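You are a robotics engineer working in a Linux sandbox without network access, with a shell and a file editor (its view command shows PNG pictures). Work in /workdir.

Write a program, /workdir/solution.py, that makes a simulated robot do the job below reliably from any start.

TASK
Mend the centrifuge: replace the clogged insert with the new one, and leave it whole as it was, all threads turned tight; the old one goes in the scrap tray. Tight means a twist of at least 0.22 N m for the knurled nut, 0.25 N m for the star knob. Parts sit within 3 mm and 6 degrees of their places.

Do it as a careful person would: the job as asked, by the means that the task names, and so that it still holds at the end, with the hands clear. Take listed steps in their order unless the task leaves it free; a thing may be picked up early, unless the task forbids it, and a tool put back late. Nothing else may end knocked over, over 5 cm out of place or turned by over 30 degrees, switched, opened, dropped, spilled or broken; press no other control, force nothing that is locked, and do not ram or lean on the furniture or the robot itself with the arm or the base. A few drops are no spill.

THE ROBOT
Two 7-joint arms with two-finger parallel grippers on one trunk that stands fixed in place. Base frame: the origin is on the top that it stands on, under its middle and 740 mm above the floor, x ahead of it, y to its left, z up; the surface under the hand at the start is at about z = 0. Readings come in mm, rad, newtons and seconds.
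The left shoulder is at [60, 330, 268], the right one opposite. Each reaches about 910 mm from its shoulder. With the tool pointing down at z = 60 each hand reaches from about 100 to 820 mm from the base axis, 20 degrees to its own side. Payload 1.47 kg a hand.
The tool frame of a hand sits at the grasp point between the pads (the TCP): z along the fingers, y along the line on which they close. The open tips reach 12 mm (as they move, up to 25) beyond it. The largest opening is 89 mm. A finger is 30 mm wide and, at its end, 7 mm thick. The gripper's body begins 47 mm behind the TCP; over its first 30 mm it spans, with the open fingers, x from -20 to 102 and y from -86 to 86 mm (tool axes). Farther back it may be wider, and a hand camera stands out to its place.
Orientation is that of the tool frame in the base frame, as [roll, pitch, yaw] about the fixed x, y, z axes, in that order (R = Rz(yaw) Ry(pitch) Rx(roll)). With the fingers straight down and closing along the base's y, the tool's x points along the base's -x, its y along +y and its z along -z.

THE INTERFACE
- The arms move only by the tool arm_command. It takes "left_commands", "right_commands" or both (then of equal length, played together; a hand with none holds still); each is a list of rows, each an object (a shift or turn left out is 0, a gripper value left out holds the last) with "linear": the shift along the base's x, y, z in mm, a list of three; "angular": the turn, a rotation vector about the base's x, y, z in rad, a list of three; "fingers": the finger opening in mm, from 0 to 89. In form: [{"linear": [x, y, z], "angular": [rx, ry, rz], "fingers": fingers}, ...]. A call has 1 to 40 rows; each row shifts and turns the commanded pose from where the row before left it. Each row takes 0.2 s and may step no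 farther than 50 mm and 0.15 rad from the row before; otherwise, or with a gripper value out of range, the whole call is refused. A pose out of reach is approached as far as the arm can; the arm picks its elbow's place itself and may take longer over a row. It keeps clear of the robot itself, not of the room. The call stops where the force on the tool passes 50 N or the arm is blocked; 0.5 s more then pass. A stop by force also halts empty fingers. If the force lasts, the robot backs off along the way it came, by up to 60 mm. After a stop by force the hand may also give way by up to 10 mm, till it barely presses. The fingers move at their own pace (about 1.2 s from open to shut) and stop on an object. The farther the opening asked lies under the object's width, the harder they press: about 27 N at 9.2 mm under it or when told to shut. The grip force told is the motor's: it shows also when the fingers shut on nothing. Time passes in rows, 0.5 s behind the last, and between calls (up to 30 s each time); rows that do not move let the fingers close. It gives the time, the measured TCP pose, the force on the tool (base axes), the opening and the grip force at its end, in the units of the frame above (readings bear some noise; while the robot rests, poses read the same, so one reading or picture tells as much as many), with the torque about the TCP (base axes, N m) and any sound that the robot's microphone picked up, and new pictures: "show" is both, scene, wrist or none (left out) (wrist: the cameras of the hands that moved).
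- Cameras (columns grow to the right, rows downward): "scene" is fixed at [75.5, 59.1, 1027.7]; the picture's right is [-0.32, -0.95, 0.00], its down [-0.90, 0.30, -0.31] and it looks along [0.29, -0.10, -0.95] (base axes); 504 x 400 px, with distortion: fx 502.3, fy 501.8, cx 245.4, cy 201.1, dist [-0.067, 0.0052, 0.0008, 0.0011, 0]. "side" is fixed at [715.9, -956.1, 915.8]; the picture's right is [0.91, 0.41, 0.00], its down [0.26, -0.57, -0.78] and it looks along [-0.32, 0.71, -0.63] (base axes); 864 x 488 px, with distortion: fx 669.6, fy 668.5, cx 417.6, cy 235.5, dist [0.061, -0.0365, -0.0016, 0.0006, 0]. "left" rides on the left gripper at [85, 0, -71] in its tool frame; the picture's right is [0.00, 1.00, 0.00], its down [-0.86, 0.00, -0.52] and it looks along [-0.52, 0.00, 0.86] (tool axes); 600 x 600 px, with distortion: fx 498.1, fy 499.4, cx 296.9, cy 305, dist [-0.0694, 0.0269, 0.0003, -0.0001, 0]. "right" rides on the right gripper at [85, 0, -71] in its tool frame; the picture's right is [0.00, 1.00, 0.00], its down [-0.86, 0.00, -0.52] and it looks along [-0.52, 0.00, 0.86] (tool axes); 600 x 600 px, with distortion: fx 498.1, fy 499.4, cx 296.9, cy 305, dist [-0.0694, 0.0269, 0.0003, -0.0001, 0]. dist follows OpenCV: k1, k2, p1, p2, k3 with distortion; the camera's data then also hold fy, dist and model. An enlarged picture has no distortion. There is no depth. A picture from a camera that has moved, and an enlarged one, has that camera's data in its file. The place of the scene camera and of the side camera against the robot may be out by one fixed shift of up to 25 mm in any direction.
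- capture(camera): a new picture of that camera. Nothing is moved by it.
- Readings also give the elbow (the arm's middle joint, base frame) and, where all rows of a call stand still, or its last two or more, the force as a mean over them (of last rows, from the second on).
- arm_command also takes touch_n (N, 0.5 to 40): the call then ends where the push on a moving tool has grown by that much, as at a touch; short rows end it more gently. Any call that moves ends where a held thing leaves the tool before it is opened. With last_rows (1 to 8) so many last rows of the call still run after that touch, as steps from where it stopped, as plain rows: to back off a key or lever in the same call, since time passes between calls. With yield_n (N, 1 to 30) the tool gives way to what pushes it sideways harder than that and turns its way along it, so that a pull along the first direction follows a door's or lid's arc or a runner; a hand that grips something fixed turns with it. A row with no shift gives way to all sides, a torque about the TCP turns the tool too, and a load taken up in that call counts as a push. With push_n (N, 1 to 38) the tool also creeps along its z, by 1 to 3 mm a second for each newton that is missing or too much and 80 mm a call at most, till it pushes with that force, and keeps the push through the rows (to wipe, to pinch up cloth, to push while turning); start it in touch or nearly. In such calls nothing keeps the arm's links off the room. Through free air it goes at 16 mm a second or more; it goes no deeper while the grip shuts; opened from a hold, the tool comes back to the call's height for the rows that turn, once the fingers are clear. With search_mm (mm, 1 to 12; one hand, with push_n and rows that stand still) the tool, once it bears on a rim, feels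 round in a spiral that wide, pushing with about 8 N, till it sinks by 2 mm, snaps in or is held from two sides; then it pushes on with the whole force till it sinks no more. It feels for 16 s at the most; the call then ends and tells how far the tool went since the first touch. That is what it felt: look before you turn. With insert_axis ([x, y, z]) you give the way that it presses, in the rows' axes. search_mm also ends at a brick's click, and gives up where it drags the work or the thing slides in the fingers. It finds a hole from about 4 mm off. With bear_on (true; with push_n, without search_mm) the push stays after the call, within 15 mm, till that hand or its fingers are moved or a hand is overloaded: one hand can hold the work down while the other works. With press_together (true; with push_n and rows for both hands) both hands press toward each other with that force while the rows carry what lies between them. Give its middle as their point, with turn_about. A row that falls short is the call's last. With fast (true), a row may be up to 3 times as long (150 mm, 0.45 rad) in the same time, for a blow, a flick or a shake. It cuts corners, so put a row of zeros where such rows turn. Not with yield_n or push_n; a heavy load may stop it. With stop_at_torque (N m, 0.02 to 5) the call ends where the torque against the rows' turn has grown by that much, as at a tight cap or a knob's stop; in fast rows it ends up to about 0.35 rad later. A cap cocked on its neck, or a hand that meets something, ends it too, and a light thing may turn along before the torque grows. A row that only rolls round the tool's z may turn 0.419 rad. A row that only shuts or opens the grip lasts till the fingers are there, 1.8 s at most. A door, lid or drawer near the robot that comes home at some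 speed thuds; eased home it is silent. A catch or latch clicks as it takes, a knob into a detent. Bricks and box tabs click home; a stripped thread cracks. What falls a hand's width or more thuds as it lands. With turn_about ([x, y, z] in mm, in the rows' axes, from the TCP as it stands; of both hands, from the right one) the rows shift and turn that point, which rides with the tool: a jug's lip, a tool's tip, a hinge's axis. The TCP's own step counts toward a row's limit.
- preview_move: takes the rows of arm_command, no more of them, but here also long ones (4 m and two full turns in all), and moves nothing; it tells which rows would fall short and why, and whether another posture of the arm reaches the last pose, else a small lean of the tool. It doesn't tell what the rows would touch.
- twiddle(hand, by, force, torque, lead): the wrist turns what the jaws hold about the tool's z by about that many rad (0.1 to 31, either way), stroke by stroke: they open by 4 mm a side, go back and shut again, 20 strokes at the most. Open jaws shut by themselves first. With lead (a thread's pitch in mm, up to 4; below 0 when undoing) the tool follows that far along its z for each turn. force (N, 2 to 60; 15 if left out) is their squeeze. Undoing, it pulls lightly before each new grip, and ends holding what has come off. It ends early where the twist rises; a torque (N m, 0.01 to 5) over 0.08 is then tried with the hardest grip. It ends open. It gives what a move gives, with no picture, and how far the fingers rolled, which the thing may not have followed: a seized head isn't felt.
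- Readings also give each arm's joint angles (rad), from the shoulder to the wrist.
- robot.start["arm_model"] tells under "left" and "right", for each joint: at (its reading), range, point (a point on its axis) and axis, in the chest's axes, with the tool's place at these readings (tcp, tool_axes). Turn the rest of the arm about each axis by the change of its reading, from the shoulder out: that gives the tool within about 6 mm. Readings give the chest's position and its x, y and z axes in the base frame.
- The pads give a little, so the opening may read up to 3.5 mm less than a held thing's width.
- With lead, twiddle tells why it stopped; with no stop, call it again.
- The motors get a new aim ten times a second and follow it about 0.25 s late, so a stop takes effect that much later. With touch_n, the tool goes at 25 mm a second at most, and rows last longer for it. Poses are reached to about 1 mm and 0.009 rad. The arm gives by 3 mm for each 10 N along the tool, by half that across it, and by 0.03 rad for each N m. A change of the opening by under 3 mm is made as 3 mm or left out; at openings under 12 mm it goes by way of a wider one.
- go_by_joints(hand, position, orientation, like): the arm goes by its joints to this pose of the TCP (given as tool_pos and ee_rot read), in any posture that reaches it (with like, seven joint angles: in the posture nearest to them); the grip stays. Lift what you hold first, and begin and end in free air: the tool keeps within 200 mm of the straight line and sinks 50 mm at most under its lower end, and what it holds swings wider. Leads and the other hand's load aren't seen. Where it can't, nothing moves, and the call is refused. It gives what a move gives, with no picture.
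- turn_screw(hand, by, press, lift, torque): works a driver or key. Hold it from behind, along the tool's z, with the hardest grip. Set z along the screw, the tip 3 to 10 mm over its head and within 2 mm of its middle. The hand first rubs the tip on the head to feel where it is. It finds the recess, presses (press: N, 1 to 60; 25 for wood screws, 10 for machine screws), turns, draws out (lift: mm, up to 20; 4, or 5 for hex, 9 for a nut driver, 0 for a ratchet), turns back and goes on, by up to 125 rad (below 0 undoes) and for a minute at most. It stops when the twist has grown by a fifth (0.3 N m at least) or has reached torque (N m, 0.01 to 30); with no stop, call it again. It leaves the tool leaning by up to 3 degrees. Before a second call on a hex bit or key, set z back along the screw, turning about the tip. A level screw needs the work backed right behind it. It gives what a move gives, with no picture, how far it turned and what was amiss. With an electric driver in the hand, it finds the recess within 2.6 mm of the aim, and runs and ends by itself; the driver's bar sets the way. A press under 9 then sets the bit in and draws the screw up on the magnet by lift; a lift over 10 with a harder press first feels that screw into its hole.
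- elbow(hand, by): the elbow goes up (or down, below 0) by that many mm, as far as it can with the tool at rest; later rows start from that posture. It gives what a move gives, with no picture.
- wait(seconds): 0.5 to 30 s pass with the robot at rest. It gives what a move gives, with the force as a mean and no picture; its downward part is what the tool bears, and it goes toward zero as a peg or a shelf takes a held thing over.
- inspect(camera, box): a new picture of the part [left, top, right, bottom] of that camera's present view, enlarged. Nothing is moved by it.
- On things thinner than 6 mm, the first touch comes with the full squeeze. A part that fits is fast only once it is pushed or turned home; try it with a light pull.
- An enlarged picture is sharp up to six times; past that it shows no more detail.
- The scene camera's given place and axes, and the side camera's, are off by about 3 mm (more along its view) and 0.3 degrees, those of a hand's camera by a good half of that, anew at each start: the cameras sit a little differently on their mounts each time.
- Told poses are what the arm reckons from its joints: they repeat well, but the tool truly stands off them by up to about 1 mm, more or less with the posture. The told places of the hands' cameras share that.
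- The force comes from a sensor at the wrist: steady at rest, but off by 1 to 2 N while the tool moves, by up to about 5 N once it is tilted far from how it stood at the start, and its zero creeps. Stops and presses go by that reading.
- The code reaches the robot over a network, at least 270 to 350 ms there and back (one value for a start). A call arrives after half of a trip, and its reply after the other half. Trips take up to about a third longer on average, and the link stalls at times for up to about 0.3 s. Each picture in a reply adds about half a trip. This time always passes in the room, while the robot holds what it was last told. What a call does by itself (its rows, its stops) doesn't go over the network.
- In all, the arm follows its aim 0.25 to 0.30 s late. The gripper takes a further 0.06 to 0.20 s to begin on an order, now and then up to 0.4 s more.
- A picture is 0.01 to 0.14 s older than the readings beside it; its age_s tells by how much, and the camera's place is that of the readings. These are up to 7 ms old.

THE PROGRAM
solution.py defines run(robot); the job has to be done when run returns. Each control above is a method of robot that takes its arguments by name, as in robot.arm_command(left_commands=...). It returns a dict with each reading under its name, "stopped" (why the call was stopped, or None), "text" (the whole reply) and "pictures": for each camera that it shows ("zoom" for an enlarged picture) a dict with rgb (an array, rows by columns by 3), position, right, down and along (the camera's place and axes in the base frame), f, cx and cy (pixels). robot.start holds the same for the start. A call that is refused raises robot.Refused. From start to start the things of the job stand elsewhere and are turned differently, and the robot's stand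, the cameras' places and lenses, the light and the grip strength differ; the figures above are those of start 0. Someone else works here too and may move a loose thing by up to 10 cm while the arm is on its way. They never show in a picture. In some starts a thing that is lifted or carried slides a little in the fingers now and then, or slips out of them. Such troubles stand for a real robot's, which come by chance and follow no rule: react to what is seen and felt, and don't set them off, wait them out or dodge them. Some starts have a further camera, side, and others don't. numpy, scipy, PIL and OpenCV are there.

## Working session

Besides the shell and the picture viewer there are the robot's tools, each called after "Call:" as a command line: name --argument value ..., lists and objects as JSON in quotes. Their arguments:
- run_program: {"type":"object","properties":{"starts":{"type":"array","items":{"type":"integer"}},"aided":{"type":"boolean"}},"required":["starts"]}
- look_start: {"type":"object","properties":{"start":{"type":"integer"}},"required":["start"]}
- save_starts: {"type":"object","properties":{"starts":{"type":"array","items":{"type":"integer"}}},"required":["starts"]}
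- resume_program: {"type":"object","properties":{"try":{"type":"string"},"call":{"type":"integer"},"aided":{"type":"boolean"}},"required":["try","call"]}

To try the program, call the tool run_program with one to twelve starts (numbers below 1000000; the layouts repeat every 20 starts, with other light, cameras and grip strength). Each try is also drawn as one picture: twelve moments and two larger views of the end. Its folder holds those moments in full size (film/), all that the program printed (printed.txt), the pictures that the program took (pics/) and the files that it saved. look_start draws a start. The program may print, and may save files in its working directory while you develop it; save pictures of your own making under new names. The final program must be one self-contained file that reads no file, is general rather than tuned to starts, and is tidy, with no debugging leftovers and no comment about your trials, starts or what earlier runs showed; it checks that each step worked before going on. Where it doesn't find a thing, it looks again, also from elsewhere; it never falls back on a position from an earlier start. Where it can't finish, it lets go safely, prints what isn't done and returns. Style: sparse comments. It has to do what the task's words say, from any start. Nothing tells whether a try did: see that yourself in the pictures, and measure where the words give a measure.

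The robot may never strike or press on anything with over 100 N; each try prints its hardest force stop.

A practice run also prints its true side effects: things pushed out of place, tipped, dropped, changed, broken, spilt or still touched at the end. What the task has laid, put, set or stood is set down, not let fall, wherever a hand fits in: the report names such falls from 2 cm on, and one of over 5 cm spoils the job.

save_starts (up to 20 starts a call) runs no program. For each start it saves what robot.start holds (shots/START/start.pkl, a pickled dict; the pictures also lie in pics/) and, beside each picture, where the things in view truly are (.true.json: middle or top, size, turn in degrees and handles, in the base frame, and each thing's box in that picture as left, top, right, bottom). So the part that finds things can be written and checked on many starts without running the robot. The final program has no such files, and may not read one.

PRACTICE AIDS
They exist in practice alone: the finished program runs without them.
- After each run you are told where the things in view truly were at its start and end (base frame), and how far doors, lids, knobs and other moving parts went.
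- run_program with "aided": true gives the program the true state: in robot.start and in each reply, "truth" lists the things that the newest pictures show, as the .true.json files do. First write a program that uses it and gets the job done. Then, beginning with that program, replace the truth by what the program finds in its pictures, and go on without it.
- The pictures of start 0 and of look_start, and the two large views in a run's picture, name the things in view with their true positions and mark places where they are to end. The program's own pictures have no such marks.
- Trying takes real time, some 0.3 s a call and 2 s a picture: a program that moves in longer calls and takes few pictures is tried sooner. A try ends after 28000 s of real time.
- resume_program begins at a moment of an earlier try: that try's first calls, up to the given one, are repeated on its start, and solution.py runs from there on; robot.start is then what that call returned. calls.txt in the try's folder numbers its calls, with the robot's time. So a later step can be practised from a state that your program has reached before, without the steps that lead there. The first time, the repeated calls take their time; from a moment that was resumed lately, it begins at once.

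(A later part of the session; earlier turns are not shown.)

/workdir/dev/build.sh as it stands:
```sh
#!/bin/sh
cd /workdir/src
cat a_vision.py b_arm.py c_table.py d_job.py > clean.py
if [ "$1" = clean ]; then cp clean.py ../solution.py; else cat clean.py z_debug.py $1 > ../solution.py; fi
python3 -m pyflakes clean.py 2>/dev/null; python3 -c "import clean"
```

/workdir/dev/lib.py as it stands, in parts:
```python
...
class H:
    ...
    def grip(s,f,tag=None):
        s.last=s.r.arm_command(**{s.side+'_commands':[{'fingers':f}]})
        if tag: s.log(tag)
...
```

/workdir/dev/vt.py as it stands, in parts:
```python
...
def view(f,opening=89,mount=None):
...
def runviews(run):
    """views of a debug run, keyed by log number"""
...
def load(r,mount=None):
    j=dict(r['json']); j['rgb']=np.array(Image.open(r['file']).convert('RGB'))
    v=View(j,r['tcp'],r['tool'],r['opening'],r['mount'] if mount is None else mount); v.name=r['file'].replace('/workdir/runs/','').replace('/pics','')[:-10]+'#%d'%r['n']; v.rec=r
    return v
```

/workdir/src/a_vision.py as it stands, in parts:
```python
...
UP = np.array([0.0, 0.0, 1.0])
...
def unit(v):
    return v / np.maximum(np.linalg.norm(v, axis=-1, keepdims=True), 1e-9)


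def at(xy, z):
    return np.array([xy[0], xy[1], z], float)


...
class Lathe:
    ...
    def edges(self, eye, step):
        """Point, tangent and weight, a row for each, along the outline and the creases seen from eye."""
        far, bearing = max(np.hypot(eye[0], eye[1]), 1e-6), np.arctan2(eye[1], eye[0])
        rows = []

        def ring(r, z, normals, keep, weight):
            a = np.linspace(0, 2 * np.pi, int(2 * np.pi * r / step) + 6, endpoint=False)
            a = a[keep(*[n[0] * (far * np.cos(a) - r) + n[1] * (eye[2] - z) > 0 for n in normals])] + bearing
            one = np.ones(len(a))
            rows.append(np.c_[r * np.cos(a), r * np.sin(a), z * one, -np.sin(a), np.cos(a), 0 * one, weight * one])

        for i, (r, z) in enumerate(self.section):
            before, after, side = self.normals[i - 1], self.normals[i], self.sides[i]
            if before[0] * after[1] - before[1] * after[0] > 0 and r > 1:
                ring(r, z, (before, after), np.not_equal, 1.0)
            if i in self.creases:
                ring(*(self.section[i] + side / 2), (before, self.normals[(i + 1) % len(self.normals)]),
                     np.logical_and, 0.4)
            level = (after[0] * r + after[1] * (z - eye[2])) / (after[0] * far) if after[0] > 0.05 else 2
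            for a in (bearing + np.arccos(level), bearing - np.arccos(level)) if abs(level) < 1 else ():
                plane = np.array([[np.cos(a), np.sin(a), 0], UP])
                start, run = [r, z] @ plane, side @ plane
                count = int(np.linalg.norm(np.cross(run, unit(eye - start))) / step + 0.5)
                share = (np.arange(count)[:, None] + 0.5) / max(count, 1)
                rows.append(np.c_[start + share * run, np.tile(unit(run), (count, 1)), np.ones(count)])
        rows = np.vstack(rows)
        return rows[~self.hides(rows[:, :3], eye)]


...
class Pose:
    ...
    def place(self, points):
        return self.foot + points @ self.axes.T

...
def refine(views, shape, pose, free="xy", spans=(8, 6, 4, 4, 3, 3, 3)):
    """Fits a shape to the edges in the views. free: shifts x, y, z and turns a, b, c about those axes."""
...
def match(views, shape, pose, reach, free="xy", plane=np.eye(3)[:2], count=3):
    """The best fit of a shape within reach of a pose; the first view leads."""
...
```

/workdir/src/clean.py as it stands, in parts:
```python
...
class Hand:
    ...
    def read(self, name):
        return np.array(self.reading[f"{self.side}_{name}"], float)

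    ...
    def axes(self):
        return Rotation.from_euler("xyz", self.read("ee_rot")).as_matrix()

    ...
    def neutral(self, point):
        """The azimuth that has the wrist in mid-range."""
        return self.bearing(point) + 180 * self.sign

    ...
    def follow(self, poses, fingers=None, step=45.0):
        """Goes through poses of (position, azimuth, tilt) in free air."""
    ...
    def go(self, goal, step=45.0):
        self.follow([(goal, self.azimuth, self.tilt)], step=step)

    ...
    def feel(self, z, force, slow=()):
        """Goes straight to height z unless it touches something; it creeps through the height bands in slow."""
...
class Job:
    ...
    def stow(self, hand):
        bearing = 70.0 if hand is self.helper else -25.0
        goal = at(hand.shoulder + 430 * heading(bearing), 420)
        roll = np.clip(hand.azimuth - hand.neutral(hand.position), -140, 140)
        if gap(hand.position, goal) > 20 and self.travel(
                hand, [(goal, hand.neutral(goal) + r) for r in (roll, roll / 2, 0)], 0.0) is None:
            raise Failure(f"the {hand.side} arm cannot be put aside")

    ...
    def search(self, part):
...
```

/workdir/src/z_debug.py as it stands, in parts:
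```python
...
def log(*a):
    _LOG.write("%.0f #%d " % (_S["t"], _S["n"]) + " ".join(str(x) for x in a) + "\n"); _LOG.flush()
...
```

View /workdir/pics/a.png

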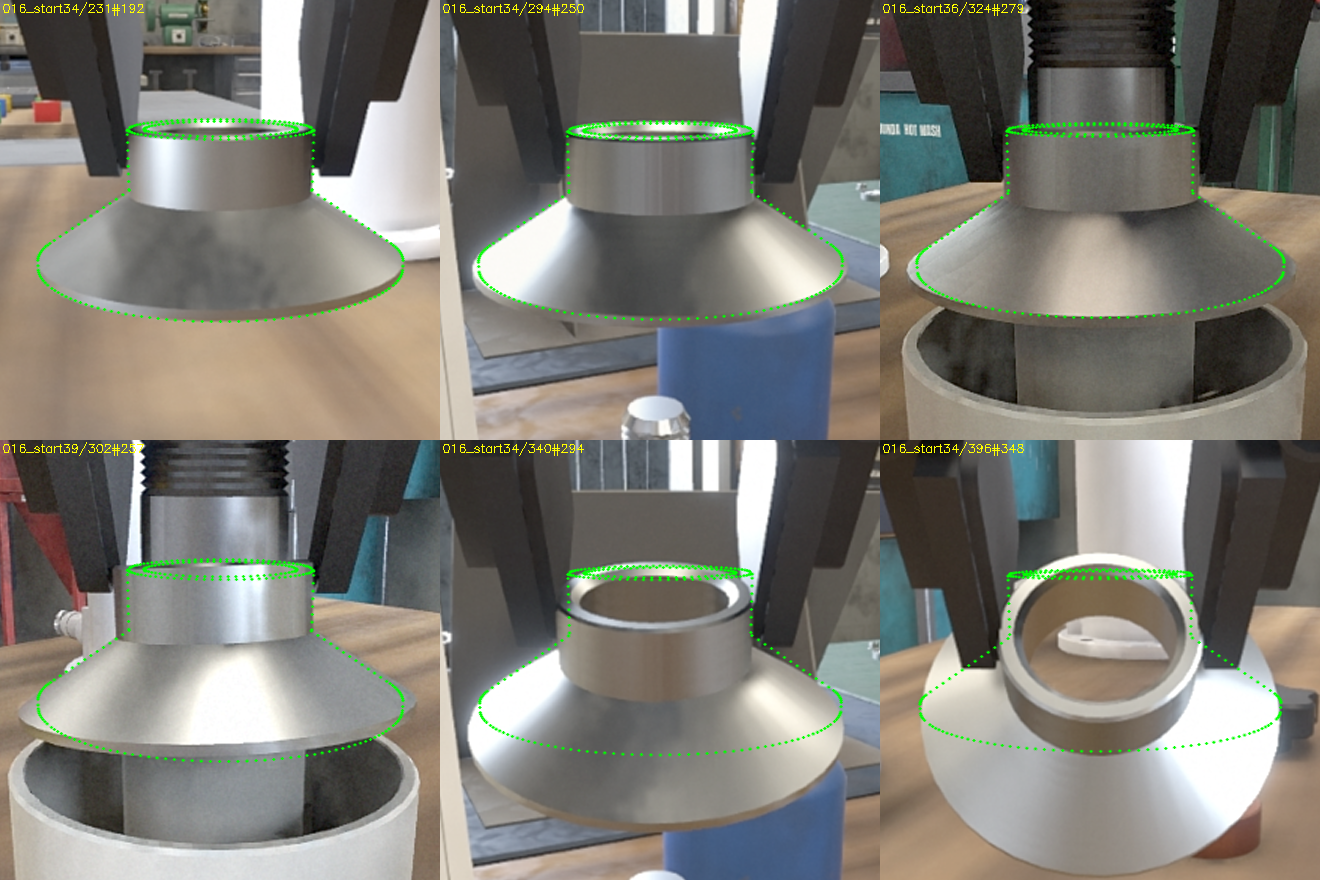

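```bash
cd /workdir/dev; cat > t11.py <<'E'
# re-fit all recorded close views with the present vision code
from vt import *
import collections, clean
names={'KNOB':'knob','COVER':'outer','COLLAR':'collar','NUT':'nut','BOWL':'rotor cover','CONE':'cone','INSERT':'insert'}
only=sys.argv[1].split(',')
S=collections.defaultdict(list)
for run in sorted(sum([glob.glob('/workdir/runs/%s*'%a) for a in sys.argv[2:]],[])):
    run=os.path.basename(run); d,V=runviews(run)
    for n,r in V.items():
        for caller,who,shape,f0,a0,f1,a1,s in r['fits']:
            if shape not in only: continue
            sh=getattr(clean,shape); mid=f1+a1[:,2]*sh.height/2
            ts=[t for k,t in r['truth'].items() if names[shape] in k]
            if not ts: continue
            t=min(ts,key=lambda t:np.linalg.norm(mid-t['centre']))
            if t['tilt']>2 or np.linalg.norm(f0+sh.height/2*UP-t['centre'])>12: continue
            v=load(r); tilted=v.tool[2,2]>-0.85
            if who=='sight_load': p=match([v],sh,Pose(f0,a0),7,'xyz',v.tool.T[[0,2]])
            else: p=match([v],sh,Pose(f0,a0),5,'xyz' if tilted or caller in('take_off','install') else 'xy')
            e=p.place(sh.height/2*UP)-t['centre']; e0=mid-t['centre']
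            h=unit(v.axes[2]*[1,1,0])
            S[shape,caller,who,tilted].append((e0@h,e@h,e@np.cross(UP,h),e[2],s,p.support))
            if abs(e@h)>3: print(run,n,caller,shape,e0.round(1),e.round(1),'%.2f'%p.support)
for k in sorted(S):
    a=np.array(S[k]); print('%-7s%-9s%-11s%d n%3d along old %.1f..%.1f sd %.1f new %.1f..%.1f m %.1f sd %.1f | side sd %.1f | z %.1f..%.1f | s old %.2f %.2f new %.2f %.2f'%(*k,len(a),a[:,0].min(),a[:,0].max(),a[:,0].std(),a[:,1].min(),a[:,1].max(),a[:,1].mean(),a[:,1].std(),a[:,2].std(),a[:,3].min(),a[:,3].max(),a[:,4].min(),np.median(a[:,4]),a[:,5].min(),np.median(a[:,5])))
E
cd ../src; python3 - <<'E'
def sub(f,a,b,n=1):
    s=open(f).read(); assert s.count(a)==1,(f,a,s.count(a)); open(f,'w').write(s.replace(a,b))
A='a_vision.py'
sub(A,'''            if i in self.creases:
''','''            if before @ after < 0.6 and r > 1 and i not in self.creases and i - 1 not in self.creases:
                ring(r, z, (before, after), np.logical_and, 0.4)
            if i in self.creases:
''')
E
cd ../dev; ./build.sh; time python3 t11.py CONE,INSERT 016 013
```

```text
016_start29 260 install INSERT [ 0.9 -0.7  0.7] [ 1.7 -2.5  0.3] 0.70
016_start35 229 target INSERT [-3.5  1.1  0. ] [-2.9  0.9  0.4] 0.90
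016_start35 233 target INSERT [-3.7  1.1  0. ] [-3.3  0.7  0.4] 0.86
016_start38 182 take_off CONE [ 3.5  1.8 -0.5] [ 3.6  2.1 -0.5] 0.74
CONE   install  sight      1 n 19 along old -0.5..3.3 sd 0.9 new -0.4..1.9 m 0.7 sd 0.6 | side sd 0.6 | z -0.2..1.2 | s old 0.63 0.65 new 0.66 0.68
CONE   pick_up  sight      1 n 16 along old -0.9..5.9 sd 1.9 new -0.2..3.0 m 0.8 sd 0.8 | side sd 0.4 | z -1.2..0.9 | s old 0.71 0.85 new 0.68 0.85
CONE   put_on   sight_load 1 n 21 along old -2.3..6.8 sd 1.9 new -2.1..2.5 m 0.5 sd 1.0 | side sd 0.6 | z -0.2..1.3 | s old 0.66 0.92 new 0.68 0.89
CONE   set_down sight      1 n 20 along old 1.0..9.9 sd 2.1 new -1.2..1.9 m 0.5 sd 0.8 | side sd 0.7 | z -0.3..1.2 | s old 0.77 0.82 new 0.75 0.81
CONE   set_down sight_load 1 n 20 along old -1.2..5.2 sd 1.9 new -1.1..2.9 m 0.7 sd 1.0 | side sd 0.6 | z -0.5..0.8 | s old 0.74 0.86 new 0.74 0.83
CONE   take_off sight      1 n 20 along old -0.3..3.5 sd 0.9 new -0.3..3.5 m 0.9 sd 0.9 | side sd 0.7 | z -0.5..1.1 | s old 0.65 0.69 new 0.67 0.72
CONE   take_off sight_load 1 n 28 along old -0.2..3.3 sd 1.0 new -0.8..2.9 m 1.0 sd 0.8 | side sd 0.7 | z -0.9..1.2 | s old 0.65 0.76 new 0.68 0.77
CONE   target   sight      1 n 24 along old 0.9..7.6 sd 1.9 new -1.0..2.2 m 0.7 sd 1.0 | side sd 0.7 | z -0.1..1.1 | s old 0.79 0.85 new 0.76 0.84
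INSERT install  sight      1 n 20 along old -1.1..2.1 sd 0.9 new -3.0..2.1 m 0.8 sd 1.1 | side sd 0.7 | z -0.0..0.8 | s old 0.75 0.87 new 0.70 0.87
INSERT pick_up  sight      0 n  4 along old -0.2..1.7 sd 0.9 new -0.2..1.7 m 0.7 sd 0.9 | side sd 0.5 | z 0.0..0.0 | s old 0.78 0.93 new 0.73 0.88
INSERT pick_up  sight      1 n 16 along old 0.0..1.8 sd 0.4 new 0.1..2.0 m 0.8 sd 0.5 | side sd 0.6 | z -0.1..0.8 | s old 0.73 0.90 new 0.81 0.91
INSERT put_on   sight_load 1 n 20 along old -0.3..2.2 sd 0.7 new -0.3..2.2 m 0.8 sd 0.7 | side sd 0.6 | z -0.3..1.7 | s old 0.73 0.92 new 0.73 0.92
INSERT set_down sight      0 n  4 along old -0.3..0.7 sd 0.4 new -0.3..0.8 m 0.3 sd 0.4 | side sd 0.5 | z -0.0..0.0 | s old 0.87 0.90 new 0.83 0.86
INSERT set_down sight      1 n 20 along old -3.9..2.6 sd 1.3 new -1.1..1.7 m 0.8 sd 0.8 | side sd 0.5 | z -0.3..0.6 | s old 0.39 0.52 new 0.45 0.52
INSERT set_down sight_load 0 n  4 along old -1.1..1.0 sd 0.8 new -1.1..1.0 m 0.2 sd 0.8 | side sd 0.4 | z -0.3..0.5 | s old 0.84 0.86 new 0.79 0.80
INSERT set_down sight_load 1 n 20 along old 0.1..2.8 sd 0.6 new 0.1..2.8 m 1.2 sd 0.6 | side sd 0.5 | z -0.8..1.5 | s old 0.84 0.90 new 0.84 0.90
INSERT take_off sight      1 n 20 along old -1.8..2.2 sd 0.9 new -2.1..2.3 m 0.7 sd 1.0 | side sd 0.7 | z -0.2..0.6 | s old 0.78 0.92 new 0.78 0.92
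INSERT take_off sight_load 1 n 28 along old -0.4..2.1 sd 0.7 new -0.4..2.1 m 0.8 sd 0.7 | side sd 0.7 | z -0.3..1.4 | s old 0.86 0.93 new 0.86 0.93
INSERT target   sight      0 n  4 along old 1.1..1.1 sd 0.0 new 1.1..1.1 m 1.1 sd 0.0 | side sd 0.2 | z 0.0..0.0 | s old 0.83 0.87 new 0.80 0.85
INSERT target   sight      1 n 24 along old -1.3..3.8 sd 1.3 new -0.3..3.4 m 1.4 sd 0.9 | side sd 0.7 | z 0.0..1.2 | s old 0.53 0.89 new 0.83 0.90
real	1m25.497s
user	1m21.165s
sys	0m3.654s
```

```bash
cd /workdir/src; sed -i 's/            if before @ after < 0.6 and r > 1 and i not in self.creases and i - 1 not in self.creases:/            if 0.5 <= before @ after < 0.6 and i not in self.creases and i - 1 not in self.creases:/' a_vision.py
cat > z_exp.py <<'E'
def _exp(self):
    h=self.hand; self.stow(self.helper)
    def show(tag):
        r=h.reading
        print(tag, h.position, np.degrees(h.read("joint angles")).round(0), r["right_elbow"], [l[:200] for l in r["text"].split("\n") if not l.startswith(("left_","right_","chest","t:"))])
    h.follow([(np.array([270.,0,300]),h.neutral(np.array([270.,0,0])),0.0)],60); show("a")
    for xy,az in (((150,100),-176.8),((150,100),-161.8),((150,100),-191),((150,100),-130),((150,100),-100),((140,40),-176),((140,40),-130),((140,40),-100),((140,40),-60)):
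        try:
            h.follow([(at(xy,300),az,0.0)]); h.follow([(at(xy,140),az,0.0)]); show(f"{xy} {az} hover")
            print("  preview", h.robot.preview_move(right_commands=[{"linear":[0,0,-110]}])["text"][:200])
            h.feel(30,5); show("  down")
            h.go(at(xy,300))
        except Mishap as e: show("  "+str(e)); h.feel(300,20)
        h.follow([(np.array([270.,0,300]),h.neutral(np.array([270.,0,0])),0.0)])
    print(h.robot.start["arm_model"]["right"])
Job.run=_exp
E
cd ..; dev/build.sh z_exp.py
```

```text
(no output)
```

Call:
run_program --starts '[10]' --aided true

```text
start 10: the program ran to its end; ended at 141 s after 57 calls; force stops 0; side effects: none; picture: runs/017_start10/film.png
truly, at the start (base frame, mm): new insert middle [240.0, 353.0, 27.0], turned 111.0 degrees; outer cover middle [370.0, 150.0, 99.0], turned -90.0 degrees; star knob middle [370.0, 150.0, 180.0], turned -90.0 degrees; scrap tray top [206.0, -173.0, 4.0], turned -112.0 degrees; leaflet middle [615.0, 297.0, 133.0], turned -93.0 degrees
truly, at the end (base frame, mm): new insert middle [240.0, 353.0, 27.0], turned 111.0 degrees; outer cover middle [370.0, 150.0, 99.0], turned -90.0 degrees; star knob middle [370.0, 150.0, 180.0], turned -90.0 degrees; scrap tray top [206.0, -173.0, 4.0], turned -112.0 degrees; scrap tray middle [206.0, -173.0, 15.0], turned -112.0 degrees
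1.] [75.1, -274.9, 559.8] ["right joints allow a turn about the tool's z of: [2.967, -2.967]"]
  preview every row is in reach
  down [150.3  99.7  29.3] [ 45.  18.  32. 135. -19.  31.  12.] [136.1, -216.1, 531.9] ["right joints allow a turn about the tool's z of: [3.142, -3.84]"]
(140, 40) -176 hover [139.5  39.7 140.2] [ 21. -18.  56. 143.  19.  49.  59.] [-13.0, -311.9, 555.9] ["right joints allow a turn about the tool's z of: [2.618, -4.189]"]
  preview every row is in reach
  down [140.3  40.   30. ] [ 18.  13.  56. 147. -24.  28.  91.] [135.1, -258.9, 547.0] ["right joints allow a turn about the tool's z of: [1.571, -5.236]"]
(140, 40) -130 hover [140.   39.6 139.7] [ 31. -14.  46. 143.  14.  48.  17.] [8.0, -317.0, 561.1] ["right joints allow a turn about the tool's z of: [3.316, -3.491]"]
  preview every row is in reach
  down [140.5  40.2  30.5] [ 27.  10.  48. 147. -17.  27.  40.] [119.0, -255.9, 550.0] ["right joints allow a turn about the tool's z of: [2.443, -4.363]"]
(140, 40) -100 hover [140.5  39.8 140.6] [ 34. -14.  44. 143.  13.  48. -12.] [11.9, -318.0, 562.0] ["right joints allow a turn about the tool's z of: [3.84, -2.967]"]
  preview every row is in reach
  down [140.3  40.7  30.1] [ 33.   9.  43. 148. -14.  26.   8.] [112.9, -254.1, 550.9] ["right joints allow a turn about the tool's z of: [2.967, -3.84]"]
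(140, 40) -60 hover [139.6  40.  140.1] [ 39. -13.  38. 143.  11.  47. -50.] [19.9, -321.0, 563.1] ["right joints allow a turn about the tool's z of: [4.538, -2.269]"]
  preview every row is in reach
  down [139.8  40.5  29.9] [ 38.   8.  38. 148. -12.  26. -33.] [106.1, -252.1, 551.9] ["right joints allow a turn about the tool's z of: [3.665, -3.142]"]
{'at': [0.77144, -0.13771, 0.10071, 1.53048, 0.01414, 1.74777, -2.26771], 'range': [[-3.05433, 3.05433], [-2.02458, 2.05949], [-3.05433, 3.05433], [-0.05236, 3.15905], [-3.05433, 3.05433], [-1.65806, 3.10669], [-3.05433, 3.05433]], 'point': [[60.0, -330.0, 0.0], [60.0, -330.0, 0.0], [31.2, -358.0, 290.3], [64.6, -318.2, 297.4], [271.4, -69.5, 434.1], [271.4, -69.5, 434.1], [320.2, -11.2, 337.1]], 'axis': [[0.0, 0.0, 1.0], [-0.6972, 0.7169, 0.0], [-0.0984, -0.0957, 0.9905], [-0.765, 0.6438, -0.0138], [0.632, 0.7547, 0.1763], [-0.7667, 0.642, 0.0002], [0.0001, 0.0003, -1.0]], 'slides': [False, False, False, False, False, False, False], 'tcp': [320.2, -11.1, 187.3], 'tool_axes': [[-1.0, 0.0002, -0.0001], [0.0002, 1.0, 0.0003], [0.0001, 0.0003, -1.0]]}
The centrifuge is mended.
t 140.7
```

```bash
cd /workdir; head -16 runs/017_start10/printed.txt | cut -c1-230 | sed 's/"right joints allow.*//'; grep -n "#30[6-9] \|#31[0-4] " runs/016_start37/log.txt | grep " r " | cut -c1-110;  L=runs/016_start37/log.txt; grep -B9 "! pick_up the right" $L | grep "  r \|travel" | cut -c1-110 | sed -n 7,24p
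```

```text
a [ 2.707e+02 -2.000e-01  3.001e+02] [ 33. -18.  21. 122.   7.  75.  -6.] [11.9, -337.8, 561.9] [
(150, 100) -176.8 hover [150.2  99.5 140.3] [ 32.   2.  47. 131.  -2.  48.  76.] [77.0, -274.1, 560.1] [
  preview every row is in reach
  down [150.1  99.5  29.5] [ 39.  20.  38. 134. -23.  32.  92.] [146.9, -218.1, 530.0] [
(150, 100) -161.8 hover [148.8 100.2 139.8] [ 33.   2.  45. 131.  -2.  48.  61.] [77.1, -274.1, 560.2] [
  preview every row is in reach
  down [149.5 100.   30.3] [ 40.  19.  37. 134. -22.  32.  76.] [144.0, -218.1, 531.1] [
(150, 100) -191 hover [149.5 100.3 139.7] [ 27.   2.  51. 131.  -2.  48.  91.] [79.1, -273.9, 560.1] [
  preview every row is in reach
  down [149.7  99.9  29.5] [ 36.  20.  40. 134. -25.  32. 107.] [152.0, -219.9, 528.9] [
(150, 100) -130 hover [149.7  99.3 139.4] [ 37.   1.  42. 131.  -1.  48.  29.] [76.0, -273.9, 560.0] [
  preview every row is in reach
  down [150.4  99.5  29.7] [ 42.  19.  34. 135. -20.  32.  43.] [140.0, -217.1, 532.1] [
(150, 100) -100 hover [150.2 100.  140.6] [ 40.   1.  39. 131.  -1.  48.  -1.] [75.1, -274.9, 559.8] [
  preview every row is in reach
  down [150.3  99.7  29.3] [ 45.  18.  32. 135. -19.  31.  12.] [136.1, -216.1, 531.9] [
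417:766 #306   r send<follow<go 4 [270.3, -0.0, 230.0] q7 36 F [-0.2, 0.4, -0.4] Tz 0.01 w 59.8 0.0  
421:770 #308   r send<follow<travel 14 [150.1, 99.4, 138.4] q7 92 F [-0.3, 0.5, -0.4] Tz 0.01 w 59.8 0.0  
423:772 #309   r send<feel<pick_up 4 [150.5, 98.7, 123.0] q7 107 F [-0.2, 0.2, -0.5] Tz 0.01 w 59.8 0.1  
426:774 #311   r send<follow<go 2 [149.5, 98.7, 122.9] q7 107 F [-0.7, 0.4, -0.4] Tz 0.01 w 59.8 0.0  
427:775 #312   r send<feel<pick_up 5 [149.5, 98.8, 122.0] q7 107 F [-0.3, 0.4, -0.4] Tz 0.01 w 59.8 0.0  
430:777 #314   r send<follow<go 11 [149.5, 97.8, 119.8] q7 109 F [-0.1, 0.3, -0.4] Tz 0.01 w 59.8 0.1  
798 #327   r send<feel<pick_up 4 [148.8, 100.2, 127.7] q7 -58 F [-0.2, 0.3, -0.4] Tz 0.01 w 59.8 0.1  
800 #329   r send<follow<go 2 [149.5, 99.0, 127.8] q7 -58 F [-0.2, 0.5, -0.4] Tz 0.01 w 59.8 0.2  
801 #330   r send<feel<pick_up 6 [149.7, 97.8, 121.7] q7 -57 F [-0.3, 0.2, -0.7] Tz 0.01 w 59.8 0.1  
803 #332   r send<follow<go 11 [149.6, 96.9, 119.8] q7 -57 F [-0.2, 0.3, -0.4] Tz 0.0 w 59.8 0.1  
822 #344 < travel right 0.0 41.1 60 = -11.7
824 #345   r send<feel<pick_up 4 [150.4, 100.0, 125.0] q7 -57 F [-0.3, 0.2, -0.4] Tz 0.0 w 59.8 0.1  
826 #347   r send<follow<go 2 [149.1, 99.0, 125.4] q7 -57 F [0.1, 0.4, -0.5] Tz 0.01 w 59.8 0.0  
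827 #348   r send<feel<pick_up 5 [150.1, 98.9, 121.4] q7 -54 F [-0.1, 0.3, -0.5] Tz 0.01 w 59.8 0.1  
829 #350   r send<follow<go 11 [151.2, 99.2, 118.0] q7 -54 F [-0.3, 0.2, -0.5] Tz 0.0 w 59.8 0.1  
848 #362 < travel right 0.0 41.1 60 = -11.7
850 #363   r send<feel<pick_up 4 [150.5, 100.1, 125.1] q7 -58 F [0.0, 0.2, -0.3] Tz 0.01 w 59.8 0.0  
852 #365   r send<follow<go 2 [149.7, 99.3, 125.3] q7 -58 F [0.0, 0.4, -0.4] Tz 0.01 w 59.8 0.0  
853 #366   r send<feel<pick_up 5 [149.5, 98.5, 120.0] q7 -57 F [-0.1, 0.2, -0.7] Tz 0.0 w 59.8 0.1  
855 #368   r send<follow<go 11 [149.7, 98.7, 118.1] q7 -56 F [0.2, 0.5, -0.4] Tz 0.01 w 59.8 0.0  
874 #380 < travel right 0.0 41.1 60 = -11.7
876 #381   r send<feel<pick_up 4 [149.1, 100.3, 125.7] q7 -57 F [0.1, 0.3, -0.6] Tz 0.01 w 60.1 0.2  
878 #383   r send<follow<go 2 [149.8, 98.2, 125.8] q7 -57 F [0.1, 0.6, -0.5] Tz 0.01 w 60.1 0.0  
879 #384   r send<feel<pick_up 5 [150.0, 97.7, 119.2] q7 -57 F [-0.1, 0.4, -0.3] Tz 0.0 w 59.8 0.1  
```

```bash
cd /workdir; ls runs/016_start37/film runs/016_start37/film/* | head -30 | tr '\n' ' '; python3 - <<'E'
import re
for s in (37,35,34):
    out=[]
    for l in open(f'/workdir/runs/016_start{s}/log.txt'):
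        m=re.match(r'(\d+) #\d+   r send<follow<travel \d+ \[(.*?)\] q7 (-?\d+)',l)
        if m: last=(int(m[1]),[float(x) for x in m[2].split(',')],int(m[3]))
        m=re.match(r'\d+ #\d+ < travel right (\S+) .*= (-?[\d.]+)',l)
        if m:
            import numpy as np
            t,p,q=last; az=float(m[2]); b=np.degrees(np.arctan2(p[1]+330,p[0]-60))
            if abs(float(m[1]))<1: out.append('%d:%d'%(t,q+(az-(b-180))))
    print(s,' '.join(out))
E
```

```text
runs/016_start37/film/00_0s.png runs/016_start37/film/01_50s.png runs/016_start37/film/02_77s.png runs/016_start37/film/03_113s.png runs/016_start37/film/04_165s.png runs/016_start37/film/05_241s.png runs/016_start37/film/06_306s.png runs/016_start37/film/07_423s.png runs/016_start37/film/08_590s.png runs/016_start37/film/09_784s.png runs/016_start37/film/10_870s.png runs/016_start37/film/11_970s.png  runs/016_start37/film: 00_0s.png 01_50s.png 02_77s.png 03_113s.png 04_165s.png 05_241s.png 06_306s.png 07_423s.png 08_590s.png 09_784s.png 10_870s.png 11_970s.png 37 57:1 77:2 192:1 206:0 221:1 234:-1 249:0 270:-1 380:1 394:1 414:13 532:0 555:31 724:48 743:34 770:17 796:37 822:31 848:33 874:31 900:31 926:32 951:31 970:38
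35 56:0 75:1 198:0 211:0 225:0 238:-1 252:3 265:-1 373:-22 385:-3 406:8 619:-11 637:4 665:18 679:3 812:-13 825:7 864:-17 880:-15 902:-22 920:-17 1064:-1
34 56:2 76:1 189:-1 203:2 220:-6 234:2 248:2 262:1 375:-2 391:-5 409:0 1553:23
```

```bash
cd /workdir; grep -H "sight_load" runs/016*/log.txt runs/013*/log.txt | grep -v "start34.*CONE" | python3 -c "
import sys,re
for l in sys.stdin:
    m=re.search(r'd \[(.*)\]',l)
    if m and max(abs(float(x)) for x in m[1].split(','))>2.2: print(l[5:].replace('/log.txt','').strip()[:140])"; L=runs/016_start36/log.txt; n=$(grep -n "> install star knob" $L | head -1 | cut -d: -f1); sed -n "$n,$((n+34))p" $L | cut -c1-125
```

```text
016_start28:463 #200    sight_load CONE P([197.49, -96.74, 59.04] y-22 l0 s0.74) d [-1.97, 3.57, 0.45]
016_start28:609 #271    sight_load CONE P([371.72, -105.18, 204.26] y-45 l0 s0.91) d [2.25, -4.68, -0.34]
016_start28:940 #424    sight_load COVER P([370.08, -100.41, 29.45] y-30 l0 s0.85) d [-1.2, 0.17, -3.56]
016_start29:438 #205    sight_load CONE P([427.11, -176.19, 165.8] y-174 l0 s0.92) d [3.22, -0.02, 0.5]
016_start29:473 #217    sight_load INSERT P([369.37, 2.08, 41.39] y-30 l0 s0.92) d [-1.6, 3.63, 1.39]
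016_start29:548 #254    sight_load INSERT P([368.02, 3.97, 206.65] y98 l0 s0.90) d [-1.33, 2.49, 0.85]
016_start29:611 #278    sight_load CONE P([374.27, -4.82, 211.41] y144 l0 s0.90) d [4.12, -6.49, 1.6]
016_start31:190 #74    sight_load KNOB P([526.39, -174.18, 44.57] y-41 l0 s0.73) d [-0.13, 0.0, 2.98]
016_start31:367 #151    sight_load NUT P([476.56, -499.96, 161.73] y20 l1 s0.76) d [1.69, 0.42, 2.46]
016_start31:445 #183    sight_load CONE P([171.55, -96.74, 45.22] y-4 l0 s0.84) d [-3.07, 3.07, 0.18]
016_start31:589 #243    sight_load CONE P([372.19, -104.59, 206.47] y-31 l0 s0.92) d [2.9, -5.4, 0.74]
016_start32:635 #279    sight_load CONE P([268.91, -150.93, 206.5] y-29 l0 s0.88) d [0.13, -2.34, 0.8]
016_start33:452 #196    sight_load CONE P([426.11, -147.29, 159.35] y-87 l0 s0.86) d [0.7, 3.05, 1.01]
016_start33:584 #252    sight_load CONE P([272.18, -52.95, 204.55] y-30 l1 s0.88) d [2.49, -3.63, 0.21]
016_start35:572 #258    sight_load CONE P([369.3, -2.21, 205.24] y-30 l0 s0.92) d [1.3, -3.88, 0.26]
016_start36:356 #157    sight_load NUT P([402.43, -273.33, 162.03] y-4 l1 s0.76) d [0.43, -0.44, 2.92]
016_start36:567 #259    sight_load CONE P([373.87, 146.81, 205.22] y-31 l1 s0.92) d [2.51, -3.69, 0.66]
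016_start36:606 #279    sight_load CONE P([367.64, 156.21, 90.1] y-31 l1 s0.66) d [-3.24, 5.93, -0.79]
016_start36:964 #451    sight_load KNOB P([374.98, 154.72, 201.93] y57 l0 s0.57) d [3.56, 5.4, -3.47]
016_start36:1035 #504    sight_load KNOB P([374.87, -24.57, 80.78] y44 l0 s0.77) d [-4.53, -3.37, -9.26]
016_start37:445 #183    sight_load CONE P([272.44, -1.59, 84.46] y-30 l0 s0.78) d [2.31, -0.84, -0.54]
016_start37:463 #189    sight_load CONE P([474.5, -174.95, 79.74] y83 l0 s0.87) d [0.13, -2.72, 1.06]
016_start37:688 #279    sight_load CONE P([267.66, -4.1, 206.32] y30 l0 s0.87) d [-3.8, -2.6, 0.62]
016_start39:419 #190    sight_load CONE P([317.78, 102.39, 83.96] y-30 l0 s0.76) d [-1.26, 2.4, -1.04]
016_start39:426 #195    sight_load CONE P([325.67, -76.25, 160.17] y-60 l0 s0.91) d [0.3, -3.72, 1.26]
016_start39:560 #253    sight_load CONE P([321.42, 99.71, 201.5] y-30 l0 s0.89) d [4.12, -3.58, -2.97]
016_start39:575 #257    sight_load CONE P([315.04, 106.32, 87.6] y-30 l0 s0.59) d [-4.77, 5.71, -1.79]
013_start0:449 #206    sight_load CONE P([449.02, -195.29, 158.5] y-53 l0 s0.83) d [-0.56, 4.68, -0.37]
013_start0:486 #223    sight_load INSERT P([280.75, -278.1, 84.07] y-44 l0 s0.85) d [0.25, -0.63, -3.99]
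013_start1:590 #265    sight_load CONE P([371.73, 44.73, 200.4] y-106 l0 s0.93) d [2.76, -4.94, 0.83]
013_start10:348 #159    sight_load NUT P([370.35, 149.74, 201.21] y-149 l1 s0.88) d [-0.76, -0.64, -3.39]
013_start10:429 #193    sight_load CONE P([368.56, 152.92, 204.46] y-30 l0 s0.95) d [-1.87, 3.26, -0.37]
013_start10:465 #211    sight_load INSERT P([370.55, 150.71, 203.28] y-30 l0 s0.95) d [-0.39, 0.44, -2.31]
013_start5:348 #160    sight_load NUT P([370.67, 50.9, 206.06] y-150 l1 s0.86) d [0.19, 2.29, 1.04]
013_start5:584 #280    sight_load CONE P([371.25, 50.01, 199.9] y-30 l0 s0.92) d [2.08, -2.58, 0.0]
013_start6:623 #285    sight_load CONE P([322.62, 96.04, 200.15] y-30 l0 s0.93) d [2.33, -5.17, 0.48]
947 #440 > install star knob
947 #440 > fetch star knob
947 #440 > pick_up right star knob
950 #442   r send<follow<travel 10 [375.3, -25.5, 76.8] q7 6 F [-0.3, 0.6, 0.0] Tz 0.0 w 72.2 0.0  
950 #442 < travel right 0.0 50.0 72 = -135.9
952 #443   r send<feel<pick_up 1 [375.5, -25.4, 77.1] q7 6 F [0.0, 0.7, 0.0] Tz -0.01 w 72.2 0.1  
952 #444    sight KNOB P([375.34, -24.92, 0.0] y44 l0 s0.74) d [0.22, 0.32, 0.0]
952 #444       truth star knob err [1.3, 0.1, 0.0]
955 #445   r send<feel<pick_up 3 [375.4, -24.8, 26.7] q7 12 F [-0.5, 0.4, 0.2] Tz -0.01 w 72.2 0.0  
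955 #446    sight KNOB P([375.18, -25.09, 0.0] y44 l0 s0.60) d [-0.16, -0.17, 0.0]
955 #446       truth star knob err [1.2, -0.1, 0.0]
958 #447   r send<fingers<close_on 1 [375.4, -24.8, 27.0] q7 12 F [-0.5, 0.5, 0.3] Tz -0.01 w 42.5 27.0  
960 #448   r send<follow<go 4 [375.4, -25.2, 46.6] q7 10 F [-0.3, 0.6, -0.7] Tz 0.0 w 42.5 27.5  
960 #448 < pick_up = True
960 #448 > put_on star knob
964 #450   r send<follow<travel 12 [371.6, 149.7, 232.4] q7 11 F [-0.1, 0.5, -0.7] Tz -0.01 w 42.5 27.6  
964 #450 < travel right 0.0 36.0 None = -123.0
964 #451    sight_load KNOB P([374.98, 154.72, 201.93] y57 l0 s0.57) d [3.56, 5.4, -3.47]
964 #451       truth star knob err [5.0, 4.7, 9.9]
966 #452   r send<follow<go 2 [367.5, 144.6, 230.5] q7 10 F [0.1, 0.9, -0.5] Tz -0.01 w 42.5 27.1  
967 #453   r send<feel<put_on 13 [367.7, 145.3, 224.2] q7 11 F [-0.3, 0.1, 0.5] Tz 0.0 w 42.5 27.3 stopped in row 3 (right ha
969 #454   r send<follow<go 2 [367.4, 144.7, 227.2] q7 10 F [-0.1, 0.6, -0.6] Tz -0.01 w 42.5 26.6  
970 #455   r send<follow<go 2 [369.0, 144.8, 227.0] q7 10 F [-0.3, 0.8, -0.7] Tz -0.01 w 42.5 27.5  
971 #456   r send<feel<put_on 13 [369.1, 145.4, 224.4] q7 11 F [-0.5, 0.1, 0.2] Tz 0.0 w 42.5 26.9 stopped in row 3 (right ha
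972 #457   r send<follow<go 2 [369.1, 144.8, 227.3] q7 10 F [-0.2, 0.6, -0.7] Tz -0.02 w 42.5 26.9  
974 #458   r send<follow<go 2 [369.2, 145.5, 226.8] q7 10 F [-0.4, 0.6, -0.6] Tz -0.02 w 42.5 27.4  
975 #459   r send<follow<go 2 [368.0, 145.3, 227.7] q7 10 F [-0.5, 0.5, -0.7] Tz -0.01 w 42.5 27.0  
977 #460   r send<feel<put_on 13 [368.3, 146.2, 224.2] q7 11 F [-0.3, 0.1, 0.4] Tz -0.01 w 42.5 27.2 stopped in row 3 (right 
978 #461   r send<follow<go 2 [368.3, 145.8, 227.0] q7 10 F [-0.4, 0.7, -0.7] Tz 0.0 w 42.5 26.9  
979 #462   r send<follow<go 2 [366.9, 145.7, 226.9] q7 11 F [-0.1, 0.8, -0.5] Tz 0.0 w 42.5 26.5  
981 #463   r send<feel<put_on 13 [367.0, 146.3, 224.3] q7 11 F [-0.4, 0.1, 0.3] Tz 0.0 w 42.5 26.7 stopped in row 3 (right ha
982 #464   r send<follow<go 2 [366.9, 146.0, 227.2] q7 11 F [-0.3, 0.7, -0.6] Tz -0.01 w 42.5 27.2  
983 #465   r send<follow<go 2 [366.1, 144.6, 227.0] q7 10 F [-0.3, 0.6, -0.6] Tz -0.01 w 42.5 27.2  
984 #466   r send<feel<put_on 13 [366.5, 144.4, 224.3] q7 11 F [-0.4, -0.3, 0.5] Tz -0.01 w 42.5 27.1 stopped in row 3 (right
986 #467   r send<follow<go 2 [366.2, 144.6, 227.1] q7 10 F [-0.1, 0.4, -0.4] Tz 0.0 w 42.5 26.9  
```

```bash
cd /workdir; for s in 32 36 39; do L=runs/016_start$s/log.txt; n=$(grep -n "slipped" $L | head -1 | cut -d: -f1); echo "== $s"; sed -n "$((n-4)),$((n))p" $L | cut -c1-140; sed -n "$((n)),$((n+22))p" $L | grep "find_" | head -3 | cut -c1-120; done; for s in 27 29 31 33; do L=runs/016_start$s/log.txt; n=$(grep -n "not where" $L | head -1 | cut -d: -f1); echo "== $s"; sed -n "$((n-2)),$((n))p" $L | cut -c1-140; sed -n "$((n)),$((n+22))p" $L | grep "find_" | head -2 | cut -c1-120; done
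```

```text
== 32
405 #179       truth rotor cover err [-0.4, 0.3, -0.6]
408 #180   r send<fingers<close_on 1 [270.1, -149.6, 140.9] q7 -2 F [-0.4, 0.4, -0.3] Tz 0.01 w 36.0 28.2  
409 #181   r send<feel<take_off 1 [269.9, -149.6, 151.5] q7 -2 F [-0.5, 0.0, -1.3] Tz -0.01 w 36.0 27.9  
411 #182   r send<follow<go 9 [269.8, -150.1, 234.1] q7 -1 F [-0.3, 0.0, 0.3] Tz -0.01 w 0.0 12.5 stopped in row 5 (right hand): the held th
411 #182 ! take_off the rotor cover slipped out of the fingers
416 #187 < find_on_spindle rotor cover = P([269.8, -149.16, 38.01] y0 l0 s0.66)
422 #191 < find_tray = None
== 36
635 #294   r send<follow<go 4 [526.0, -273.9, 123.3] q7 -49 F [-0.5, 0.5, -1.3] Tz -0.02 w 35.1 28.2  
635 #294 < pick_up = True
635 #294 > put_on rotor cover
637 #296   r send<follow<travel 19 [525.3, -273.7, 244.1] q7 -45 F [-0.6, 0.7, 0.2] Tz -0.01 w 0.0 15.9 stopped in row 4 (right hand): the h
637 #296 ! travel the rotor cover slipped out of the fingers
646 #302 < find_upright rotor cover 0.6 = P([570.5, -297.78, 0.0] y0 l0 s0.87)
650 #306 < find_tray = P([216.62, -194.0, 0.0] y18 l0 s0.62)
== 39
644 #291   r send<follow<go 4 [425.3, -274.8, 47.1] q7 -1 F [1.0, -0.4, -0.7] Tz -0.02 w 37.3 27.9  
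644 #291 < pick_up = True
644 #291 > put_on knurled nut
647 #293   r send<follow<travel 23 [435.0, -178.5, 185.4] q7 3 F [1.2, -0.7, -0.2] Tz -0.01 w 0.0 8.9 stopped in row 9 (right hand): the hel
647 #293 ! travel the knurled nut slipped out of the fingers
654 #299 < find_upright knurled nut 0.6 = P([444.96, -207.07, 0.0] y0 l0 s0.96)
659 #303 < find_tray = P([145.95, -156.47, 0.0] y77 l0 s0.70)
== 27
533 #240    sight CONE P([503.41, -57.15, 0.0] y-47 l0 s0.25) d [4.55, 12.83, 0.0]
533 #240       truth separator cone err [42.4, -30.1, -0.0]
533 #240 ! pick_up the separator cone is not where it was
544 #246 < find_upright separator cone 0.6 = P([462.71, -27.52, 0.0] y0 l0 s0.92)
548 #250 < find_tray = None
== 29
492 #225    sight INSERT P([312.95, -298.84, 4.0] y-54 l0 s0.39) d [1.22, -6.43, 0.0]
492 #225       truth clogged insert err [1.0, -3.8, -0.0]
492 #225 ! set_down the clogged insert is not where it was
502 #231 < find_upright clogged insert 0.6 = P([310.0, -295.28, 0.0] y0 l0 s0.95)
508 #235 < find_tray = P([312.06, -299.3, 0.0] y66 l0 s0.96)
== 31
623 #254    sight BOWL P([441.45, 80.1, 0.0] y117 l0 s0.18) d [14.68, 4.13, 0.0]
623 #254       truth rotor cover err [28.4, -68.9, 0.0]
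623 #254 ! pick_up the rotor cover is not where it was
635 #260 < find_upright rotor cover 0.6 = P([412.97, 151.43, 0.0] y0 l0 s0.82)
640 #264 < find_tray = None
== 33
816 #346    sight COLLAR P([292.78, -212.08, 0.0] y-59 l0 s0.03) d [-7.54, 13.67, 0.0]
816 #346       truth thrust collar err [30.8, 53.9, 0.1]
816 #346 ! pick_up the thrust collar is not where it was
824 #352 < find_upright thrust collar 0.6 = P([262.48, -266.61, 0.0] y0 l0 s0.89)
829 #356 < find_tray = P([289.33, -416.89, 0.0] y57 l0 s0.93)
```

```bash
cd /workdir/src; python3 - <<'E'
def sub(f,a,b,n=1):
    s=open(f).read(); assert s.count(a)==1,(f,a,s.count(a)); open(f,'w').write(s.replace(a,b))
A='a_vision.py'
s=open(A).read()
s+='''

def match_held(view, shape, pose, grip):
    """The fit of a held part, which may have slid along the pads or swung about the height grip."""
    plane, pivot = view.tool.T[[0, 2]], pose.place(grip * UP)
    fits = [refine([view], shape, pose, "xyz"), match([view], shape, pose, 16, "xyz", plane, 4)]
    for swing in (-48, -36, -24, -12, 0, 12, 24, 36, 48) if max(fit.support for fit in fits) < 0.8 else ():
        turn = Rotation.from_rotvec(np.radians(swing) * view.tool[:, 1]).as_matrix()
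        fit = match([view], shape, Pose(pivot + turn @ (pose.foot - pivot), turn @ pose.axes), 8, "xyzab", plane, 1)
        fits.append(replace(fit, support=fit.support - 0.1))
    return max(fits, key=lambda fit: fit.support - 0.01 * np.linalg.norm(fit.place(grip * UP) - pivot))
'''
open(A,'w').write(s)
E
cd ../dev; ./build.sh; cat > t12.py <<'E'
from vt import *
import collections, clean, time
names={'KNOB':'knob','COVER':'outer','COLLAR':'collar','NUT':'nut','BOWL':'rotor cover','CONE':'cone','INSERT':'insert'}
low={'KNOB':3.4,'COVER':129.4,'COLLAR':1.8,'NUT':2.8,'BOWL':78.8,'CONE':12.4,'INSERT':11}
S=collections.defaultdict(list)
for run in sorted(sum([glob.glob('/workdir/runs/%s*'%a) for a in sys.argv[1:]],[])):
    run=os.path.basename(run); d,V=runviews(run)
    for n,r in V.items():
        for caller,who,shape,f0,a0,f1,a1,s in r['fits']:
            if who!='sight_load' or shape not in names: continue
            sh=getattr(clean,shape); mid=f1+a1[:,2]*sh.height/2
            ts=[t for k,t in r['truth'].items() if names[shape] in k]
            if not ts: continue
            t=min(ts,key=lambda t:np.linalg.norm(mid-t['centre']))
            if run=='016_start34' and n>360: continue
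            v=load(r); t0=time.time(); p=match_held(v,sh,Pose(f0,a0),low[shape]+4)
            e=p.place(sh.height/2*UP)-t['centre']; e0=mid-t['centre']
            S[shape].append((np.hypot(*e0[:2]),np.hypot(*e[:2]),e[2],s,p.support,time.time()-t0,abs(p.lean-t['tilt'])))
            if np.linalg.norm(e)>3 or t['tilt']>3 or p.lean>3: print(run,n,caller,shape,e0.round(1),e.round(1),'%.2f'%p.support,'tilt',t['tilt'],'%.0f'%p.lean)
for k in sorted(S):
    a=np.array(S[k]); print('%-7s n%3d exy old %.1f max %.1f new %.1f max %.1f | z %.1f..%.1f | s old %.2f %.2f new %.2f %.2f | t %.2f | lean %.1f'%(k,len(a),a[:,0].mean(),a[:,0].max(),a[:,1].mean(),a[:,1].max(),a[:,2].min(),a[:,2].max(),a[:,3].min(),np.median(a[:,3]),a[:,4].min(),np.median(a[:,4]),a[:,5].max(),a[:,6].max()))
E
(python3 t12.py 016_start2 016_start3[1-4] > /tmp/a.txt &  python3 t12.py 016_start3[5-9] 013 > /tmp/b.txt; wait); cat /tmp/a.txt /tmp/b.txt
```

```text
016_start34 294 put_on CONE [ 8.5 -4.6  2.6] [ 0.8 -0.5  0.8] 0.76 tilt 14 14
016_start34 348 set_down CONE [-2.7  9.5  4.9] [-0.7  3.7 -0. ] 0.83 tilt 46 44
016_start34 350 set_down CONE [-3.  10.5  5.2] [-0.9  3.9 -0.3] 0.84 tilt 41 38
BOWL    n 13 exy old 0.9 max 1.8 new 0.9 max 1.8 | z -0.9..0.6 | s old 0.76 0.85 new 0.76 0.85 | t 1.16 | lean 0.5
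COLLAR  n 13 exy old 1.2 max 2.6 new 1.2 max 2.6 | z -1.2..0.1 | s old 0.81 0.87 new 0.81 0.87 | t 0.40 | lean 0.7
CONE    n 24 exy old 2.9 max 10.9 new 1.4 max 4.0 | z -0.6..1.4 | s old 0.48 0.83 new 0.68 0.82 | t 1.02 | lean 3.5
COVER   n 14 exy old 0.6 max 1.8 new 0.6 max 1.8 | z -0.9..1.1 | s old 0.85 0.89 new 0.85 0.90 | t 0.41 | lean 0.9
INSERT  n 21 exy old 1.3 max 2.3 new 1.3 max 2.3 | z -0.5..1.7 | s old 0.85 0.92 new 0.85 0.92 | t 0.48 | lean 0.4
KNOB    n 13 exy old 0.8 max 1.5 new 1.0 max 2.2 | z -0.9..1.2 | s old 0.68 0.73 new 0.70 0.75 | t 1.69 | lean 2.4
NUT     n 13 exy old 0.8 max 1.4 new 0.8 max 1.3 | z 0.0..1.5 | s old 0.76 0.80 new 0.76 0.80 | t 0.77 | lean 0.6
013_start10 75 take_off KNOB [-0.9  0.2  1.4] [0.8 0.4 0.3] 0.75 tilt 0 5
016_start39 257 put_on CONE [-5.   6.4 -1.4] [ 0.  -0.2 -0.1] 0.73 tilt 6 6
BOWL    n 34 exy old 0.8 max 1.6 new 0.8 max 1.6 | z -1.0..0.4 | s old 0.78 0.85 new 0.78 0.85 | t 1.14 | lean 0.7
COLLAR  n 31 exy old 0.9 max 1.8 new 0.9 max 1.8 | z -1.1..0.5 | s old 0.76 0.84 new 0.76 0.84 | t 0.57 | lean 0.7
CONE    n 49 exy old 1.7 max 8.1 new 1.2 max 2.8 | z -0.8..1.3 | s old 0.59 0.87 new 0.69 0.86 | t 1.20 | lean 1.8
COVER   n 31 exy old 1.0 max 2.4 new 1.0 max 1.9 | z -0.8..1.1 | s old 0.86 0.90 new 0.86 0.90 | t 0.43 | lean 0.9
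INSERT  n 51 exy old 1.1 max 2.8 new 1.1 max 2.8 | z -0.8..1.4 | s old 0.73 0.92 new 0.73 0.92 | t 1.12 | lean 1.0
KNOB    n 33 exy old 1.1 max 6.9 new 0.9 max 1.9 | z -1.0..1.3 | s old 0.57 0.76 new 0.70 0.77 | t 1.65 | lean 5.5
NUT     n 31 exy old 1.0 max 2.1 new 0.9 max 2.1 | z -0.0..1.7 | s old 0.70 0.79 new 0.70 0.79 | t 0.87 | lean 0.8
```

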